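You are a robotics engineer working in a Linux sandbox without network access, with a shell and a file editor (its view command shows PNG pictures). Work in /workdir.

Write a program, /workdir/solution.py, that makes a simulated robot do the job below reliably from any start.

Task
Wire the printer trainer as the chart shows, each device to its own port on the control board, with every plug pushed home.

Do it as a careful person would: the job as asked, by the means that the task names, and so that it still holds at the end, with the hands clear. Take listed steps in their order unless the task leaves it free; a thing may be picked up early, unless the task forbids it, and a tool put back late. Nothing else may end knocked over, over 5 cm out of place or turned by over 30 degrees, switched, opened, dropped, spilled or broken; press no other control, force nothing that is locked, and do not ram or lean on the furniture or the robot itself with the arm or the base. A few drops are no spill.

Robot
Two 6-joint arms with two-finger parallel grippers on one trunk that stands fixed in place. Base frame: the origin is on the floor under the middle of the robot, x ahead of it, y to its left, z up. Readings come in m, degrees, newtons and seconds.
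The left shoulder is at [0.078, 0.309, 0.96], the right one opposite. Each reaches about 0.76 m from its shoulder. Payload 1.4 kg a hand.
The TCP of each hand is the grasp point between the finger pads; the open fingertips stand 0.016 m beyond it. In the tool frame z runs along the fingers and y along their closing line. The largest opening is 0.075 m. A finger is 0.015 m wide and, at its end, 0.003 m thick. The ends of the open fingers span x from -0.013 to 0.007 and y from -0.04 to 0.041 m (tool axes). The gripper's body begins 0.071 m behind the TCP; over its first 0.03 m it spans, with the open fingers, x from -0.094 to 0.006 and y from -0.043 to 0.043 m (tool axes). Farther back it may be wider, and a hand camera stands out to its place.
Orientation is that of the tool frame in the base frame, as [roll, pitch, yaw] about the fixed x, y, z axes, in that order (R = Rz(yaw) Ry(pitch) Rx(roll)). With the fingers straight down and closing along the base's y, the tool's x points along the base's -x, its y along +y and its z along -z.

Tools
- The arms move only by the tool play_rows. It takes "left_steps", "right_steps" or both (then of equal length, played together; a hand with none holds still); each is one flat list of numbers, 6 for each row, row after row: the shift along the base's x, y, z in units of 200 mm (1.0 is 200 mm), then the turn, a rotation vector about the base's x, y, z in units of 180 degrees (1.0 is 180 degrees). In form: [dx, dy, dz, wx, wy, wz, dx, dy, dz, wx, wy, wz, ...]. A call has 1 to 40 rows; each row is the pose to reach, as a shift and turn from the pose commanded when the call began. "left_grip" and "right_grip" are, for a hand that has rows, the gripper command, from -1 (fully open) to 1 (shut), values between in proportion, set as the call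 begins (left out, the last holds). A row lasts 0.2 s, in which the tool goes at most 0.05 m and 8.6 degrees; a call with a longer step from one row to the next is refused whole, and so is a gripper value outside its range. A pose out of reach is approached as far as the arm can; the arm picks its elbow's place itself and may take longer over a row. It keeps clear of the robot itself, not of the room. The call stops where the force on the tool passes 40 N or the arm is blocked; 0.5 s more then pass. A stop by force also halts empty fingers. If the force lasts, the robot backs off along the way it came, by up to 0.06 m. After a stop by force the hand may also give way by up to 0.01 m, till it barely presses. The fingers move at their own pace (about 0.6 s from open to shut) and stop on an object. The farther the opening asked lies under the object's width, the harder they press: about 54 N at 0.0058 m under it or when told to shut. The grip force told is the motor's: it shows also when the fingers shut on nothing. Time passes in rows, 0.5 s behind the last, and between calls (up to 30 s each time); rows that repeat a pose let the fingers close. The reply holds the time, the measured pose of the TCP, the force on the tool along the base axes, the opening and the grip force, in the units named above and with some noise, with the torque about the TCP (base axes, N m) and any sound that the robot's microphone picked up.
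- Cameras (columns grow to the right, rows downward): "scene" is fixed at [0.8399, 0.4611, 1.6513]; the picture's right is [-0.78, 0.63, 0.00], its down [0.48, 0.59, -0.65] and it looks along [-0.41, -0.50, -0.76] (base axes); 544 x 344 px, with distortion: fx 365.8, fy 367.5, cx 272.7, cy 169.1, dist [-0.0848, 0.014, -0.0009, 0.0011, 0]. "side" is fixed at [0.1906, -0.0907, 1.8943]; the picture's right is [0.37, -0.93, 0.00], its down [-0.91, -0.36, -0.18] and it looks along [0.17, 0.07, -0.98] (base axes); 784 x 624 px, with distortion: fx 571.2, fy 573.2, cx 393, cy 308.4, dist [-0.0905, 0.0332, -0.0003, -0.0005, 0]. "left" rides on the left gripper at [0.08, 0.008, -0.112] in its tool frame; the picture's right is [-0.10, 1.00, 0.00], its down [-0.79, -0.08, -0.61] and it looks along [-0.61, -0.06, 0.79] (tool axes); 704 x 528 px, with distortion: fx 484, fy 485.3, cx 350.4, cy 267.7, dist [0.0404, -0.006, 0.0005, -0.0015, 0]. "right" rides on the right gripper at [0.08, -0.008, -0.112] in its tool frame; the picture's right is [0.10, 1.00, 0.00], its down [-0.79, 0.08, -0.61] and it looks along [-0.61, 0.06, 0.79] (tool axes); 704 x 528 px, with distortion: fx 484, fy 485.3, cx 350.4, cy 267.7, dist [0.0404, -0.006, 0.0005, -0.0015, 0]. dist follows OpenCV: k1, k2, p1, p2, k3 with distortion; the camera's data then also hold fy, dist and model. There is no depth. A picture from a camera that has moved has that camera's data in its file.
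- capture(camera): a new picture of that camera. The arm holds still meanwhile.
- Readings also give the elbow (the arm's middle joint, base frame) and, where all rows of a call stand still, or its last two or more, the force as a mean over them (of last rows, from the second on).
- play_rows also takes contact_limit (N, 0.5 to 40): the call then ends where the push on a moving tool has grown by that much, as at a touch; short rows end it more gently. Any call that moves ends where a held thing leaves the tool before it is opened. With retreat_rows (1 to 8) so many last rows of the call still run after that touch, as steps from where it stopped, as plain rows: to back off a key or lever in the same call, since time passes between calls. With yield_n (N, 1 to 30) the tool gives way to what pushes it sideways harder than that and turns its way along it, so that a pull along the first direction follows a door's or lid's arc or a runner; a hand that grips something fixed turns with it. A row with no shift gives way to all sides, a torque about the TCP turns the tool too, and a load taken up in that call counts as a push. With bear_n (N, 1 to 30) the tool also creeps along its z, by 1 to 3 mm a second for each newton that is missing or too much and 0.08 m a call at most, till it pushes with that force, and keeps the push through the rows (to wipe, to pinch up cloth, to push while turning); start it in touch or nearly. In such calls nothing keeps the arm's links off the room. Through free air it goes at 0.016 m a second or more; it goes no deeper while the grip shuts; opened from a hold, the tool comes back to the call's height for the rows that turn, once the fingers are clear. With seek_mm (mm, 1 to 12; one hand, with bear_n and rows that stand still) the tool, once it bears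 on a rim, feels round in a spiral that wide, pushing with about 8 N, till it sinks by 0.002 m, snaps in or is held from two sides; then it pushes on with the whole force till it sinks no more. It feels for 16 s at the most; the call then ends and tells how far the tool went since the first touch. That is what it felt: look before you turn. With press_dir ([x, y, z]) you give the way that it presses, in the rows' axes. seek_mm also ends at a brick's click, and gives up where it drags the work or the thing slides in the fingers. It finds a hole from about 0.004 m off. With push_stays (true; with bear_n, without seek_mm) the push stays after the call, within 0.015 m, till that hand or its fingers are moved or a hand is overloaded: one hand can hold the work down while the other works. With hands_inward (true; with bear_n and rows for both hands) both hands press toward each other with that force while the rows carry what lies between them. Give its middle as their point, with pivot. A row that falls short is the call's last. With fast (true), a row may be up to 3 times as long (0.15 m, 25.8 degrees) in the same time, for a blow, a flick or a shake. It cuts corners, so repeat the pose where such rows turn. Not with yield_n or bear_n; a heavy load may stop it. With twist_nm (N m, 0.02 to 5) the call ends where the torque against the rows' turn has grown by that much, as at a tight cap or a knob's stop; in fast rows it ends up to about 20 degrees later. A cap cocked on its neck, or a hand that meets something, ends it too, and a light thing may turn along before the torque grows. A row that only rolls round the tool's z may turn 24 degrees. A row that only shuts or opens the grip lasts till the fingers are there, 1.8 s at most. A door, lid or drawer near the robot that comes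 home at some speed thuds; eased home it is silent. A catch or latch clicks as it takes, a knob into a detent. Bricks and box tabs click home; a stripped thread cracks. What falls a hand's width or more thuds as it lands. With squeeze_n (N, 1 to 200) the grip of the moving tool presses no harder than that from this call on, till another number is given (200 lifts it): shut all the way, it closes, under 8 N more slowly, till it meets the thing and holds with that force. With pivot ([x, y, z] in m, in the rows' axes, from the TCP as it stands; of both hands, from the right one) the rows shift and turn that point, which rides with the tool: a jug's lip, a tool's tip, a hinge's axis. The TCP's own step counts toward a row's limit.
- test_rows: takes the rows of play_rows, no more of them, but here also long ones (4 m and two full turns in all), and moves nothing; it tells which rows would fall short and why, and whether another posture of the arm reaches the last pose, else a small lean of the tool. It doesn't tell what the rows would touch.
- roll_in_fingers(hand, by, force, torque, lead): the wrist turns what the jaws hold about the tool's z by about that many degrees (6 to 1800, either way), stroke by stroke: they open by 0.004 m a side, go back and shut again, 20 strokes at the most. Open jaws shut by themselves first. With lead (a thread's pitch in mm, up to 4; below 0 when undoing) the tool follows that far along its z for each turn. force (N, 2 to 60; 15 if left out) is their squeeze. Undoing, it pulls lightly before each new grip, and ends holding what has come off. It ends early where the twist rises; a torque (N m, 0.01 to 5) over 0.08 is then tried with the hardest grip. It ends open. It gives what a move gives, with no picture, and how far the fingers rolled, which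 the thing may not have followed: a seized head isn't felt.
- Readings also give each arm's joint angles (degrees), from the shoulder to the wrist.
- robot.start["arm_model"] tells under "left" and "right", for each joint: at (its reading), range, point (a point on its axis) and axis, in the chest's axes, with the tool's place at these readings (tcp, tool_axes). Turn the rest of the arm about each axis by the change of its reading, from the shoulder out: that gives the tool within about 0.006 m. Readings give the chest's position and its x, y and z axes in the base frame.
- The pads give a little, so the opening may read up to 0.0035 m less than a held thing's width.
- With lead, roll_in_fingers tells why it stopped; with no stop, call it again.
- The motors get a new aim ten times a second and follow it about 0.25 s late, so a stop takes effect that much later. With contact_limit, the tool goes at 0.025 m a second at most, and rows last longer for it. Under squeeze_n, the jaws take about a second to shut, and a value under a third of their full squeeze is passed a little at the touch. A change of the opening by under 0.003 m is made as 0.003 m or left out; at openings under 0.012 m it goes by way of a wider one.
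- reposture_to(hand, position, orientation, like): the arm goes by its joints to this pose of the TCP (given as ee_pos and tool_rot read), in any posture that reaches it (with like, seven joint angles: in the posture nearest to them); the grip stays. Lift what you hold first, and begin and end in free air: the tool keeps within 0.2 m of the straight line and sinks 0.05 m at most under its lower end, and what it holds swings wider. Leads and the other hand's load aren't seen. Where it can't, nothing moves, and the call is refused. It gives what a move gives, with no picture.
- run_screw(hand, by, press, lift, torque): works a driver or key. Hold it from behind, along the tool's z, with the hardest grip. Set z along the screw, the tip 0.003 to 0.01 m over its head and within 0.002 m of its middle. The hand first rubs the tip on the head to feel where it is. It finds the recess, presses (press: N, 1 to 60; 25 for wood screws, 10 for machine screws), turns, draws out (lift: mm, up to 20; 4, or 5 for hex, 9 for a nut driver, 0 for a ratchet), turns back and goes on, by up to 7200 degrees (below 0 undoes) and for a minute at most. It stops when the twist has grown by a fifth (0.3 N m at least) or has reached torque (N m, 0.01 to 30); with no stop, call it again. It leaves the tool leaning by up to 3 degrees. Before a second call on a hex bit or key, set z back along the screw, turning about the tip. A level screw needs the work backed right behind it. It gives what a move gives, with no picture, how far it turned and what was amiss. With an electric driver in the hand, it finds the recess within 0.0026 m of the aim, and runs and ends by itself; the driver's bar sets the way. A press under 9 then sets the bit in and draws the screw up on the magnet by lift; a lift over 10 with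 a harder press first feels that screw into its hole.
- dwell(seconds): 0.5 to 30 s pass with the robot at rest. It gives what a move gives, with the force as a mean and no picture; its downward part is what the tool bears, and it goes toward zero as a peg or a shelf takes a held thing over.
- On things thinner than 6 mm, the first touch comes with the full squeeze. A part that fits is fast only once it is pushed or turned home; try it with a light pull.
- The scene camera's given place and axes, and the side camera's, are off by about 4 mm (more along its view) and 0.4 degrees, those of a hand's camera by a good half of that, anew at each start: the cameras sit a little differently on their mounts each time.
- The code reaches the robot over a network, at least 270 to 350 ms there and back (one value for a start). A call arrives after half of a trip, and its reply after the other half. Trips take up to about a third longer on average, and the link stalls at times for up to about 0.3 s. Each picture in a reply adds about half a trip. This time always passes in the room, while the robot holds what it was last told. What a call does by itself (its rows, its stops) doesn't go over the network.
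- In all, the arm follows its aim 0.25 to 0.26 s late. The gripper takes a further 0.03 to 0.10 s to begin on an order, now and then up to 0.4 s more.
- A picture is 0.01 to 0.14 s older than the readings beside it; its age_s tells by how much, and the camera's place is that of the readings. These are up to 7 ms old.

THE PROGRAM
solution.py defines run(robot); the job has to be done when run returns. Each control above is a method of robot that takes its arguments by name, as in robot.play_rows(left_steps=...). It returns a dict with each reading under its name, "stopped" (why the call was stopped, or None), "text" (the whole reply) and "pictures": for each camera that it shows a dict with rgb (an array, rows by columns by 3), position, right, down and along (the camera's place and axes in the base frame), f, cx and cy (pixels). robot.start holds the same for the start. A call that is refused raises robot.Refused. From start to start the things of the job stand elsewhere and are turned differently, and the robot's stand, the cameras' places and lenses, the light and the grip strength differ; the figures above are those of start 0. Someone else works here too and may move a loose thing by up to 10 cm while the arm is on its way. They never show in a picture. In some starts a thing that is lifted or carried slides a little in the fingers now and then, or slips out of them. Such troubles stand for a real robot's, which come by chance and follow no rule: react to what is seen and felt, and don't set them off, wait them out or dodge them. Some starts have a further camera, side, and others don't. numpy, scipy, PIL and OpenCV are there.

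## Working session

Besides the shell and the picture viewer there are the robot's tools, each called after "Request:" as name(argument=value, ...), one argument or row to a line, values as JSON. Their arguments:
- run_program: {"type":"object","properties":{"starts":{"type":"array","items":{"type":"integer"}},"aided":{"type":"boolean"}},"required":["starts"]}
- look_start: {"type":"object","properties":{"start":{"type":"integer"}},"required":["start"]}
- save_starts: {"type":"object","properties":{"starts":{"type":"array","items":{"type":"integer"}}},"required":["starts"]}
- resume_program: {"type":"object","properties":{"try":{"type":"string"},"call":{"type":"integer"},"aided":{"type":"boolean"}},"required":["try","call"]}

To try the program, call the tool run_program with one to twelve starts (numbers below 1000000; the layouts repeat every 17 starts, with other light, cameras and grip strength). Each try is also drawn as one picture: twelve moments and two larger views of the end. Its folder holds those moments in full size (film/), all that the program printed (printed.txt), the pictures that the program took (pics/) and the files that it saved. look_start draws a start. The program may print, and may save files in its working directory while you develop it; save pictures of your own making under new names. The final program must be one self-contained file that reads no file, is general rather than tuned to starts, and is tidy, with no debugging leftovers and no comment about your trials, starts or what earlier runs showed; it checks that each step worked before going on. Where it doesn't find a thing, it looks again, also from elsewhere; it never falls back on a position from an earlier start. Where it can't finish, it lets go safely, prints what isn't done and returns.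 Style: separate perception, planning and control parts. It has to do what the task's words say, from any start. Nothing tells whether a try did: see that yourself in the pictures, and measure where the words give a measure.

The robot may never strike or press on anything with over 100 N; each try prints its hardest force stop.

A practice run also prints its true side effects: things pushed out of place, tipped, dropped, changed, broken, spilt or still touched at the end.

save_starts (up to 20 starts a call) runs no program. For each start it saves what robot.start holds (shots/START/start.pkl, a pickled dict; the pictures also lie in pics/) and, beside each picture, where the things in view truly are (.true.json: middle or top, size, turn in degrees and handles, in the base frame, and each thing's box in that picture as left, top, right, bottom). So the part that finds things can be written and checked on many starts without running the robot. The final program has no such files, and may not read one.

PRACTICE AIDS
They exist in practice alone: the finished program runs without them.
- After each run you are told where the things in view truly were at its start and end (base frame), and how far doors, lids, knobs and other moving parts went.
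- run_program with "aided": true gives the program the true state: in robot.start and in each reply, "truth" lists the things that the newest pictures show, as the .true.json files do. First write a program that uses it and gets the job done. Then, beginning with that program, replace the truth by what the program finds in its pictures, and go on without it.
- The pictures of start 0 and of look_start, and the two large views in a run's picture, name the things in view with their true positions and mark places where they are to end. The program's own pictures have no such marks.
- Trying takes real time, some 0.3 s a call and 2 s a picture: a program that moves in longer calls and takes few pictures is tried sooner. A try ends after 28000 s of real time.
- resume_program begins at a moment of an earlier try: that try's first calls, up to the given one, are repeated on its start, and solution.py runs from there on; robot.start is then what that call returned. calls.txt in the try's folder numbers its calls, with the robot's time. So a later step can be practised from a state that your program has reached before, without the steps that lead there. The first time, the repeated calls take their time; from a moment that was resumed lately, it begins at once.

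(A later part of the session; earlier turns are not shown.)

```bash
cd /workdir; wc -l src/*.py; cat src/g_task.py
```

```text
   418 src/a_models.py
   282 src/b_views.py
   455 src/c_plugs.py
    84 src/d_cables.py
   478 src/e_planning.py
   227 src/f_control.py
   569 src/g_task.py
  2513 total


# ========================================================================================== TASK

MOST_ROUNDS = 120


def bell(points, middle, width):
    """A normal density over the table."""
    return np.exp(-0.5 * (norm((points - middle)[:, :2], axis=1) / width) ** 2) / width ** 2


def wiggle(pushes, across):
    """Forces that push down while they circle."""
    return np.outer(pushes, -UP) + across * level(np.arange(len(pushes)) * np.pi / 3)


class Job:
    """Wires the trainer, one plug a round, with one arm at a time."""

    def __init__(self, robot):
        self.robot, self.scene = robot, Scene()
        self.arms = [Arm(robot, hand) for hand in ('right', 'left')]
        self.arm = None  # the one at work
        self.hold = None  # what it holds
        self.sights = []  # the pictures of this round
        self.before = []  # the loose plugs as they lay when a lead was begun
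        self.spent = []  # tool poses from which nothing came since the last plug went home
        self.phantoms = []  # places where a plug seemed to be and was not
        self.sweeps = 0

    # ------------------------------------------------------------------------------------ getting about

    def relief(self, without=None):
        return self.scene.relief([plug for plug in self.scene.loose if plug is not without])

    def room(self):
        """The working arm's room; it has less to spare than is kept when planning ahead."""
        return Room(self.arm.calibration, self.relief(), 1.5 * DEG)

    def use(self, arm):
        if arm is not self.arm:
            self.park()
            self.arm = arm

    def park(self):
        """Draws the working arm back to its own side."""
        if self.arm is not None:
            side, room = 1 if self.arm.hand == 'left' else -1, self.room()
            postures = grid(side * np.arange(50, -21, -5), [-5], [85], [84], [90], [-20 * side]) * DEG
            free = (room.clearance(self.arm.calibration.tool(postures), FULL_OPENING) > 0) & room.arm_clear(postures)
            self.arm.travel(room.relief, postures[free.argmax()], FREE_HEIGHT, hold=0)
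            self.arm = None

    def look(self):
        return self.arm.look(self.scene, self.hold)

    def view(self, spots, earlier, arms=None, facing=UP):
        """Takes the picture that tells most of these spots."""
        relief, plans = self.relief(), []
        for arm in arms or self.arms:
            posture, worth = plan_view(Room(arm.calibration, relief), arm.blank, spots, earlier, arm.q, facing)
            plans.append((worth * (1 if arm is self.arm else 0.6), arm, posture))
        worth, arm, posture = max(plans, key=lambda plan: plan[0])
        if worth == 0:
            raise Setback('no camera can be brought to bear')
        self.use(arm)
        arm.travel(relief, posture, FREE_HEIGHT)
        if abs(arm.gap - LOOKING_GAP) > 3 * MM:
            arm.jaws(LOOKING_GAP)
        if any('pop' in other.heard for other in self.arms):
            raise Setback('a plug has come out')
        return self.look()

    def bring(self, tool):
        """Carries the held plug to a tool pose, and comes down on it from above."""
        arm = self.arm
        change = offset(tool, arm.tool())
        if norm(change[:2]) < 35 * MM and norm(change[3:]) < 30 * DEG:
            arm.rise(max(change[2], 0) + 8 * MM, hold=0)
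            arm.line(shifted(tool, (max(-change[2], 0) + 8 * MM) * UP), hold=0)
        else:
            arm.travel(self.relief(), shifted(tool, 16 * MM * UP), CARRYING_HEIGHT, hold=0)
        arm.line(tool, 5 * MM)
        arm.relax()

    def crowding(self, points):
        return crowding(self.sights, points)

    # ------------------------------------------------------------------------------------ finding things

    def locate_trainer(self):
        views = [View(picture) for picture in self.robot.start['pictures'].values()]
        for arm, inward in itertools.product(self.arms, (0.3, 0.7, 1.1)):
            if find_trainer(views) is None:
                home, side = arm.q, 1 if arm.hand == 'left' else -1
                arm.follow([np.array([-side * inward, 0, 1.3, 1.3, np.pi / 2, 0])])
                views.append(arm.capture())
                arm.follow([home])
        trainer = find_trainer(views)
        if trainer is None:
            raise Setback('the trainer was not found')
        for arm in self.arms:
            arm.calibration = Calibration(arm.kinematics, trainer, arm.mount)

    def calibrate(self, arm):
        """Looks at the trainer from several sides, so that the arm learns where it truly is."""
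        spots, sights = np.array([socket.mouth + 8 * MM * UP for socket in self.scene.sockets]), []
        while arm.calibration.pictures < 4:
            if len(sights) == 10:
                raise Setback(f'the {arm.hand} camera does not make out the trainer')
            sights.append(self.view(spots, sights, [arm]))
        return [sight for sight in sights if sight.view.registered][1:]

    def locate_chart(self):
        spots, sights = grid([0.19, 0.26], np.linspace(-0.2, 0.2, 9), [0.05]), []
        scene, known = self.scene, self.scene.chart
        for _ in range(4):
            sights.append(self.view(spots, sights, facing=-level(0.0)))
            scene.chart = find_chart(sights)
            if scene.chart is not None:
                return
            scene.chart = known

    def check_sockets(self, sights):
        """Notes which sockets hold a plug, looking again at those that the pictures leave in doubt."""
        for _ in range(6):
            empty = Scene()
            fresh = [Evidence(sight.view, sight.white, empty) for sight in sights]
            unseen = [socket for socket in self.scene.sockets if len(showing_best(fresh, socket.mouth + 10 * MM * UP)) < 2]
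            if not unseen:
                break
            sights = sights + [self.view(np.array([socket.mouth + 30 * MM * UP for socket in unseen]), sights)]
        for socket in self.scene.sockets:
            socket.quality = quality = seated_quality(socket, fresh)
            if quality is not None:
                socket.filled = quality > (0.2 if socket.filled else 0.5)

    def note_plugs(self, colour, places, relief):
        """Finds the loose plugs of a colour in this round's pictures, and forgets those that are gone."""
        open_sockets = sum(not socket.filled and socket.colour == colour for socket in self.scene.sockets)
        plugs = find_plugs(colour, self.sights, places, relief, open_sockets)
        for plug in plugs:
            plug.quality *= 0.5 ** sum(norm(plug.middle() - place) < 12 * MM for place in self.phantoms)

        def settled(old):
            return (any(norm(old.middle() - plug.middle()) < 12 * MM for plug in plugs)
                    or len(showing_best(self.sights, old.middle())) > 1 and norm(places - old.middle(), axis=1).min() < 8 * MM)

        self.scene.loose = [old for old in self.scene.loose if old.colour != colour or not settled(old)] + plugs
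        return plugs

    def first_survey(self):
        relief = self.scene.relief()
        places = resting_places(relief, np.array([-0.22, -0.42]), np.array([0.24, 0.42]), 22 * MM)
        for side in (1, -1):
            spots = grid(np.linspace(-0.17, 0.17, 12), side * np.linspace(0.22, 0.31, 4), [8 * MM])
            for _ in range(3):
                self.sights.append(self.view(spots, self.sights))
        for colour in COLOURS:
            self.note_plugs(colour, places, relief)

    def search(self, colour, sockets, anchor):
        """Looks round for plugs that may go into the sockets; with an anchor, for the other end of its lead."""
        relief, self.sights = self.scene.relief(), []
        places = resting_places(relief, *TABLE, 45 * MM)
        known = sorted((plug for plug in self.scene.loose if plug.colour == colour),
                       key=lambda plug: min(norm(plug.middle() - socket.mouth) for socket in ([anchor] if anchor else sockets)))
        known = [plug for plug in known if norm(plug.middle() - known[0].middle()) < 0.2]
        prior = 0.15 * bell(places, 0 * UP, 0.3) + sum(bell(places, plug.middle(), 0.03) / len(known) for plug in known)
        if anchor is not None:
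            prior += 1.5 * bell(places, anchor.mouth, 0.11)
            near = norm(places - anchor.mouth, axis=1) < CABLE_LENGTH + 0.04
            places, prior = places[near], prior[near]
        votes, focus = np.zeros(len(places)), None
        for count in range(1, 13):
            spots = focus.solid() + 6 * MM * UP if focus else draw_spots(places, prior * np.exp(np.clip(4 * votes, -3, 4)))
            self.sights.append(self.view(spots, self.sights))
            votes += blob_votes(self.sights[-1], colour, places)
            if count > 1:
                plugs = self.note_plugs(colour, places, relief)
                plugs = plugs if anchor is None else self.mates(anchor, plugs, relief, count)
                sure = [plug for plug in plugs if plug.quality > (1.3 if count < 8 else 0.8)
                        and len(showing_best(self.sights, plug.middle())) > 1]
                if sure:
                    return sure
                focus = plugs[0] if plugs and focus is None else None
        raise Setback(f'no loose {colour} plug was found')

    def mates(self, anchor, plugs, relief, views):
        """The plug that is the other end of the lead in the anchor socket, if it can be told yet."""
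        loose = sum(not socket.filled and socket.colour == anchor.colour for socket in self.scene.sockets)
        if loose == 1 or not plugs:
            return plugs
        odds = mate_odds(anchor, plugs, self.before, self.sights, relief)
        best, second = np.sort(np.r_[odds, -1])[:-3:-1]
        counted = sum(plug.colour == anchor.colour for plug in self.scene.loose) == loose
        return [plugs[odds.argmax()]] if best - second > 7 - 0.5 * views - 2 * counted and best > 0 else []

    # ------------------------------------------------------------------------------------ handling a plug

    def bias(self, tools):
        """Cost of trying again what has not worked."""
        return sum(1.5 * np.exp(-(norm(tools[:, :3, 3] - other[:3, 3], axis=1) / 0.025) ** 2
                                - (norm(tools[:, :3, :3] - other[:3, :3], axis=(1, 2)) / 0.6) ** 2) for other in self.spent)

    def choose_grasp(self, plugs, sockets, anchor):
        """The cheapest of the grasps and rakes that either arm could make: (arm, plug, grasp or rake)."""
        relief = self.scene.relief()
        for colour in COLOURS:
            places = np.concatenate([resting_places(relief, plug.middle() - 0.06, plug.middle() + 0.06, 30 * MM) for plug in plugs])
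            if colour != plugs[0].colour:
                self.note_plugs(colour, places, relief)
        options = []
        for plug, arm in itertools.product(plugs, self.arms):
            course = Trail(plug.frame, plug.colour, self.sights, relief, 0.16).course()
            moves = [self.best_grasp(arm, plug, course, sockets, anchor, self.bias)]
            raking = relaying_cost(plug, sockets) + 2
            if moves[0] is None or moves[0].cost > raking:
                rake = plan_rake(Room(arm.calibration, self.relief(plug)), course, self.bias)
                moves.append(rake and replace(rake, cost=raking + rake.cost))
            options += [(move.cost + 0.3 * (arm is not self.arm), arm, plug, move) for move in moves if move is not None]
        if not options:
            raise Setback('no hand can get at the plug')
        return min(options, key=lambda option: option[0])[1:]

    def best_grasp(self, arm, plug, course, sockets, anchor, bias):
        """A grasp by the plug's body or, failing that, by its cable's course."""
        room, rest = Room(arm.calibration, self.relief(plug)), [sight.without([plug]) for sight in self.sights]
        outlook, best = Outlook(room, plug, sockets, anchor), None
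        for cable in (None, *cable_stretches(course)):
            grasp = plan_grasp(room, plug, course, outlook, lambda points: crowding(rest, points), bias, cable)
            if grasp is not None and (best is None or grasp.cost < best.cost):
                best = grasp
            if best is not None and best.cost < outlook.relaying + 3:
                break
        return best

    def rake(self, rake):
        arm = self.arm
        self.spent.append(rake.tools[0])
        arm.travel(self.relief(), shifted(rake.tools[0], 20 * MM * UP), FREE_HEIGHT, opening=0)
        arm.line(shifted(rake.tools[0], 4 * MM * UP), 6 * MM)
        try:
            arm.shove(rake.tools[np.r_[0, 0, 0:len(rake.tools)]], PINCH, -rake.push * UP)
            arm.line(shifted(arm.tool(), (rake.tools[-3] - rake.tools[-1])[:3, 3] + 3 * MM * UP), hold=0)
        finally:
            arm.rise(0.04)

    def refind(self, plug, sight):
        """The plug in a picture from close by, where the hand may have pushed it by its cable."""
        sight = sight.without([other for other in self.scene.loose if other is not plug])
        seen, relief = realign_plug(plug, sight), self.relief(plug)
        if seen.quality > 0.45:
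            return seen
        places = resting_places(relief, plug.middle() - 0.08, plug.middle() + 0.08, 30 * MM)
        found = [other for other in find_plugs(plug.colour, [sight], places, relief, 1) if other.quality > seen.quality + 0.2]
        if not found and seen.quality < 0.2:
            self.phantoms.append(plug.middle())
            raise Setback('the plug is not where it was seen')
        return found[0] if found else seen

    def approach(self, plug, grasp, sockets, anchor):
        """Brings the open fingers just over a plug, following it if it shifts; gives the plug and its grasp."""
        arm, room, height = self.arm, Room(self.arm.calibration, self.relief(plug)), 32 * MM
        arm.travel(room.relief, grasp.above(height), FREE_HEIGHT, opening=grasp.opening)
        for _ in range(0 if grasp.by_cable else 7):
            arm.relax()
            seen, now = self.refind(plug, self.look()), arm.tool()
            self.scene.loose[self.scene.loose.index(plug)] = seen
            plug, shift, turned = seen, seen.middle() - plug.middle(), not np.allclose(seen.frame[:3, :3], plug.frame[:3, :3])
            grasp.tool = shifted(grasp.tool, shift)
            if turned or abs(shift @ now[:3, 1]) > 6 * MM or room.clearance(grasp.tool, grasp.opening) < -3 * MM:
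                grasp = self.best_grasp(arm, plug, plug_tail(plug.frame)[None], sockets, anchor,
                                        lambda tools: 2 * norm(tools[:, :3, :3] - now[:3, :3], axis=(1, 2)))
                if grasp is None or norm(offset(grasp.tool, now)[3:]) > 50 * DEG:
                    raise Setback('the plug has turned away')
                height = 22 * MM
                arm.line(shifted(now, max(grasp.tool[2, 3] + height - now[2, 3], 0) * UP), hold=0, opening=grasp.opening)
            elif height < 10 * MM and norm(shift) < 6 * MM:
                return plug, grasp
            else:
                height = 6 * MM
            arm.line(grasp.above(height), 6 * MM)
        if not grasp.by_cable:
            raise Setback('the plug keeps shifting')
        arm.line(grasp.above(6 * MM), 6 * MM)
        return plug, grasp

    def take(self, plug, grasp):
        """Closes the fingers on a plug or its cable and lifts it; tells whether the hold may do for seating it."""
        arm = self.arm
        arm.lower(PINCH, carry(grasp.above(-1.5 * MM), [PINCH])[0], 1.3 * MM, 3, 3)
        arm.relax()
        arm.jaws(0, 20, 6)
        least, most = (1.5 * MM, 6 * MM) if grasp.by_cable else (10 * MM, np.hypot(plug_width(plug.colour), PLUG_THICKNESS))
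        if not least < arm.gap < most:
            arm.jaws(grasp.opening)
            raise Setback('the fingers did not close on the plug')
        self.hold = replace(grasp.hold, gauged=True)
        self.scene.loose.remove(plug)
        arm.rise(0.035, opening=0, squeeze_n=200)
        if grasp.by_cable or self.hold.angle < 0:
            return False
        self.inspect(self.look())
        return True

    def inspect(self, sight, floor=None):
        """Sees how the plug sits in the fingers."""
        arm, hold = self.arm, self.hold
        if arm.gap < PLUG_THICKNESS - 4 * MM:
            raise Setback('the plug has slipped out')
        misfits = abs(arm.gap + PAD_GIVE - np.array([plug_width(hold.colour), PLUG_THICKNESS]))
        hold, quality = fit_hold(replace(hold, sideways=misfits.argmin() == 1), sight, floor)
        self.quality = quality
        if quality < 26 or hold.angle < SEATING_RANGE[1] and misfits.min() > 1.2 * MM:
            raise Setback('the plug does not sit well in the fingers')
        self.hold = hold

    def gauge(self, anchor):
        """Sets the nose down on a bare spot, which tells how far the plug stands out of the fingers."""
        arm = self.arm
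        tool, floor = plan_touch(self.room(), self.hold, arm.tool(), anchor, self.crowding, self.bias)
        self.spent.append(tool)
        self.bring(shifted(tool, 8 * MM * UP))
        if not (arm.sink(carry(arm.tool(), [self.hold.tip()])[0, 2] - floor + 14 * MM) or arm.sink(16 * MM)):
            raise Setback('the plug met no ground')
        sight = self.look()
        arm.unload()
        if carry(sight.view.tool, finger_points(arm.gap, FINGERTIPS, 4))[:, 2].min() < floor + 1.5 * MM:
            raise Setback('the plug is too deep in the fingers')
        self.inspect(sight, floor)

    def pivot(self, sockets, anchor):
        """Tips the plug in the fingers by pushing its nose against a side of the trainer or of a motor."""
        arm, room = self.arm, self.room()
        start = arm.tool()[:3, 3]
        cost, socket, angle = plan_tipping(room, self.hold, sockets, start)
        more, wall = plan_pivot(room, self.hold, angle, start, socket, anchor, self.crowding, self.bias)
        if not np.isfinite(cost + more) or not angle + 5 * DEG < self.hold.angle < 108 * DEG:
            raise Setback('this hand cannot get the plug to its socket')
        self.spent.append(wall.against(self.hold, self.hold.angle))
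        self.bring(shifted(self.spent[-1], wall.normal * 9 * MM + 3 * MM * UP))
        self.inspect(self.look())
        felt = self.feel(wall)
        if felt is not None:
            arm.jaws(0, 1, 4)
            try:
                self.swivel(felt, angle)
            finally:
                arm.jaws(0)
        arm.line(shifted(arm.tool(), wall.normal * 10 * MM + 8 * MM * UP))
        self.inspect(self.look())

    def feel(self, wall):
        """Moves the plug's lip up to a wall; gives the wall as it was felt, or None if it was missed."""
        arm, hold = self.arm, self.hold
        goal, lip = wall.against(hold, hold.angle), hold.lip(hold.angle)
        apart, force = np.array([[9, 9, 5, 0, 0, 0], [0, 0, 0, 1, 2.5, 3]])
        arm.shove(shifted(goal, np.outer(apart, wall.normal) * MM), lip, np.outer(force, -wall.normal))
        apart = wall.apart(arm.tool(), hold, hold.angle)[0]
        arm.unload()
        return replace(wall, spot=wall.spot + apart * wall.normal) if abs(apart) < 9 * MM else None

    def swivel(self, wall, goal):
        """Pushes the lightly held plug's lip against the wall, stroke by stroke, till the plug is at an angle.

        Each stroke slides the lip up the wall, which helps the plug round.  The wrist is a soft spring:
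        what a stroke falls short tells how much force was missing.
        """
        arm, hold, angle, force = self.arm, self.hold, self.hold.angle, 2.2
        angles = np.arange(angle + 12 * DEG, goal - 25 * DEG, -DEG)
        lifts, pushes = np.array([[-1, -1, -1, -0.3, 0.4, 1], [0, 0, 1, 1, 1, 1]])
        high = np.clip(carry(arm.tool(), [hold.lip(angle)])[0, 2] - wall.spot[2], -2 * MM, 4 * MM)
        for _ in range(10):
            steps = np.linspace(angle, max(angle - 12 * DEG, goal + 2 * DEG), 4)[[0, 0, 0, 1, 2, 3]]
            tools = shifted(wall.against(hold, steps), np.outer(lifts * wall.slide - high, UP))
            arm.shove(tools, hold.lip(angle), np.outer(pushes, -force * wall.normal))
            angle = angles[abs(wall.apart(arm.tool(), hold, angles)).argmin()]
            self.hold = hold.turned(angle)
            if angle < goal + 9 * DEG:
                break
            force = np.clip(force + WRIST_RATE * 18 * MM * (angle - steps[-1]), 1, 5.5)
            over = carry(arm.tool(), [hold.lip(angle)])[0, 2] - wall.spot[2] - wall.slide
            high = np.clip(high + 0.6 * (over + 1 * MM), -2 * MM, 4 * MM)

    def insert(self, sockets, anchor):
        """Tries to push the plug home; gives the socket that it went into, or None if it has to be tipped anew."""
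        arm, room, missed = self.arm, self.room(), []
        most = max(SEATING_RANGE[1], plan_tipping(room, self.hold, sockets, arm.tool()[:3, 3])[2] + 8 * DEG)
        for _ in range(8):
            if not self.hold.gauged and self.hold.angle < most + 2 * DEG:
                self.gauge(anchor)
            if self.hold.angle < SEATING_RANGE[0]:
                raise Setback('the plug is tipped too far to be seen well')
            cost, socket, seat = plan_seat(room, self.hold, sockets, arm.tool()[:3, 3], missed[1:])
            if self.hold.angle > most + 4 * DEG * bool(missed) or not np.isfinite(cost):
                return None
            if len(missed) > 1:
                self.sweep(seat)
            self.bring(shifted(Entry(self.hold, seat).landing, 5 * MM * UP))
            self.inspect(self.look())
            if not self.hold.gauged:
                continue
            entered = False
            arm.hears('snap')
            with suppress(Setback):
                entered = self.enter(socket, Entry(self.hold, seat))
                if entered:
                    self.push_home(socket)
            arm.unload()
            if arm.hears('snap'):
                return socket
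            missed.append(seat)
            self.hold.gauged = entered and len(missed) % 2 == 1
        raise Setback('the plug does not go in')

    def sweep(self, seat):
        """Brushes the nose over a mouth, to clear it of any cable."""
        self.sweeps += 1
        ends = plan_sweep(self.room(), self.hold, seat, self.sweeps)
        if ends is not None:
            self.bring(ends[0])
            self.arm.shove(nudged(ends[0], np.outer(np.arange(1, 8) / 7, offset(ends[1], ends[0]))), PINCH, 0 * UP)

    def enter(self, socket, entry):
        """Sets the nose's corner into the mouth, draws it into the hole's corner and stands the plug up there."""
        arm = self.arm
        arm.lower(entry.corner, carry(entry.landing, [entry.corner])[0], 0.8 * MM, 3, beyond=0.3 * DEG)
        arm.press(arm.q, entry.corner, np.outer([0, 0, 0, 1, 2, 3, 3.2], entry.way) - 3.5 * UP)
        off = (carry(arm.tool(), [entry.corner]) - carry(entry.tools[0], [entry.corner]))[0]
        if abs(off).max() > 7 * MM:
            return False
        tools = shifted(entry.tools[1:], off - np.outer(np.linspace(1, 3.5, 6), MM * UP))
        arm.shove(tools, entry.corner, np.outer(np.linspace(2.6, 1, 6), entry.way) - 5 * UP)
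        return abs(self.tip_from(socket)[:2]).max() < 4.5 * MM

    def tip_from(self, socket):
        return carry(self.arm.tool(), [self.hold.tip()])[0] - socket.mouth

    def push_home(self, socket):
        """Presses the plug down until it snaps; if need be once more, after letting it settle in looser fingers."""
        arm = self.arm
        if self.bear_down(socket):
            arm.play(arm.q, hold=2)
            arm.jaws(0, 1, 4)
            try:
                arm.press(arm.q, self.hold.tip(), wiggle([2] * 7, 2))
            finally:
                arm.jaws(0)
            self.bear_down(socket)

    def bear_down(self, socket):
        """Presses ever harder with a wiggle; tells whether the plug is left stuck in the hole."""
        arm = self.arm
        touching, sunk = arm.q, self.tip_from(socket)[2]
        with suppress(Setback):  # a stop on force is as good an end of a push as any
            for pushes in ([5, 7, 8, 9, 10, 11, 12], [14, 16, 18, 20, 22, 24, 26, 28, 28], [12, 3]):
                arm.press(touching, self.hold.tip(), wiggle(pushes, 2 * (pushes[-1] > 3)))
                off = self.tip_from(socket)
                if 'snap' in arm.heard or abs(off[:2]).max() > 4 * MM + 0.2 * MM * pushes[-1] or off[2] < sunk - 14 * MM:
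                    return False
        off = self.tip_from(socket)
        return 'snap' not in arm.heard and abs(off[:2]).max() < 4.5 * MM and off[2] < max(sunk - 0.8 * MM, -1 * MM)

    def let_go(self, opening):
        self.hold = None
        self.arm.jaws(opening)
        self.arm.rise(0.035, 10 * MM, hold=0)

    def lay_down(self, sockets, anchor):
        """Lays the held plug where it can be taken well next time."""
        arm, room, hold = self.arm, self.room(), self.hold
        start, rooms = arm.tool()[:3, 3], [Room(other.calibration, room.relief) for other in self.arms]
        aimed = pinched(hold.colour, 75 * DEG, hold.sideways)
        takers = [taker for taker in rooms if np.isfinite(plan_tipping(taker, aimed, sockets, start)[0])]
        tool = plan_rest(room, hold, start, takers, sockets, anchor, self.crowding, self.bias)
        if tool is not None and arm.gap > 1.5 * MM:
            self.spent.append(tool)
            with suppress(Setback):
                arm.travel(room.relief, shifted(tool, 8 * MM * UP), CARRYING_HEIGHT)
                arm.sink(11 * MM)
            arm.unload()
        self.scene.loose.append(Plug(hold.colour, arm.tool() @ hold.frame()))
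        self.let_go(plug_width(hold.colour) + 10 * MM)
        arm.jaws(8 * MM, 10, 5)
        wedged = arm.gap > 10 * MM
        if wedged:
            with suppress(Setback):
                arm.sink(0.035)
        self.let_go(45 * MM if wedged else 18 * MM)

    # ------------------------------------------------------------------------------------ the rounds

    def next_task(self):
        """The sockets that the next plug may go into, and the socket that holds its lead's other end, if any."""
        for pair in self.scene.connections:
            if pair[0].filled != pair[1].filled:
                empty, anchor = sorted(pair, key=lambda socket: socket.filled)
                return [empty], anchor
        ports = [port for port, _ in self.scene.connections if not port.filled]
        return [port for port in ports if port.colour == ports[0].colour], None

    def round(self, sockets, anchor):
        """Finds a plug, takes it, and pushes it home or else lays it down somewhere better."""
        if anchor is None and sockets[0].colour != 'black':
            self.locate_chart()
        arm, plug, grasp = self.choose_grasp(self.search(sockets[0].colour, sockets, anchor), sockets, anchor)
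        if anchor is None:
            self.before = [other for other in self.scene.loose if other.colour == plug.colour and other is not plug]
        self.use(arm)
        if isinstance(grasp, Rake):
            return self.rake(grasp)
        self.spent.append(grasp.tool)
        plug, grasp = self.approach(plug, grasp, sockets, anchor)
        try:
            for _ in range(5 * self.take(plug, grasp)):
                socket = self.insert(sockets, anchor)
                if socket is not None:
                    socket.filled, self.spent, self.phantoms = True, [], []
                    self.let_go(max(arm.gap + 8 * MM, 18 * MM))
                    return
                self.pivot(sockets, anchor)
        finally:
            if self.hold is not None:
                self.lay_down(sockets, anchor)

    def prepare(self):
        self.sights = []
        for arm in self.arms:
            self.sights += self.calibrate(arm)
        self.locate_chart()
        self.check_sockets(self.sights)
        self.first_survey()

    def work(self):
        self.locate_trainer()
        prepared = checked = False
        for _ in range(MOST_ROUNDS):
            try:
                checked &= not any([arm.hears('pop') for arm in self.arms])
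                if not prepared:
                    self.prepare()
                    prepared = checked = True
                if not checked or not self.next_task()[0]:
                    self.check_sockets([])
                    checked = True
                sockets, anchor = self.next_task()
                if not sockets:
                    return
                self.round(sockets, anchor)
            except Setback as setback:
                print(f'Trying again, as {setback}.')

    def finish(self):
        if self.hold is not None:
            self.let_go(45 * MM)
        self.park()


def run(robot):
    job = Job(robot)
    for step in (job.work, job.finish):
        try:
            step()
        except (Setback, robot.Refused) as setback:
            print(f'Stopped, as {setback}.')
    missing = [socket.name for socket in job.scene.sockets if not socket.filled]
    print('Not done: no plug in ' + ', '.join(missing) + '.' if missing else 'All plugs are home.')
```

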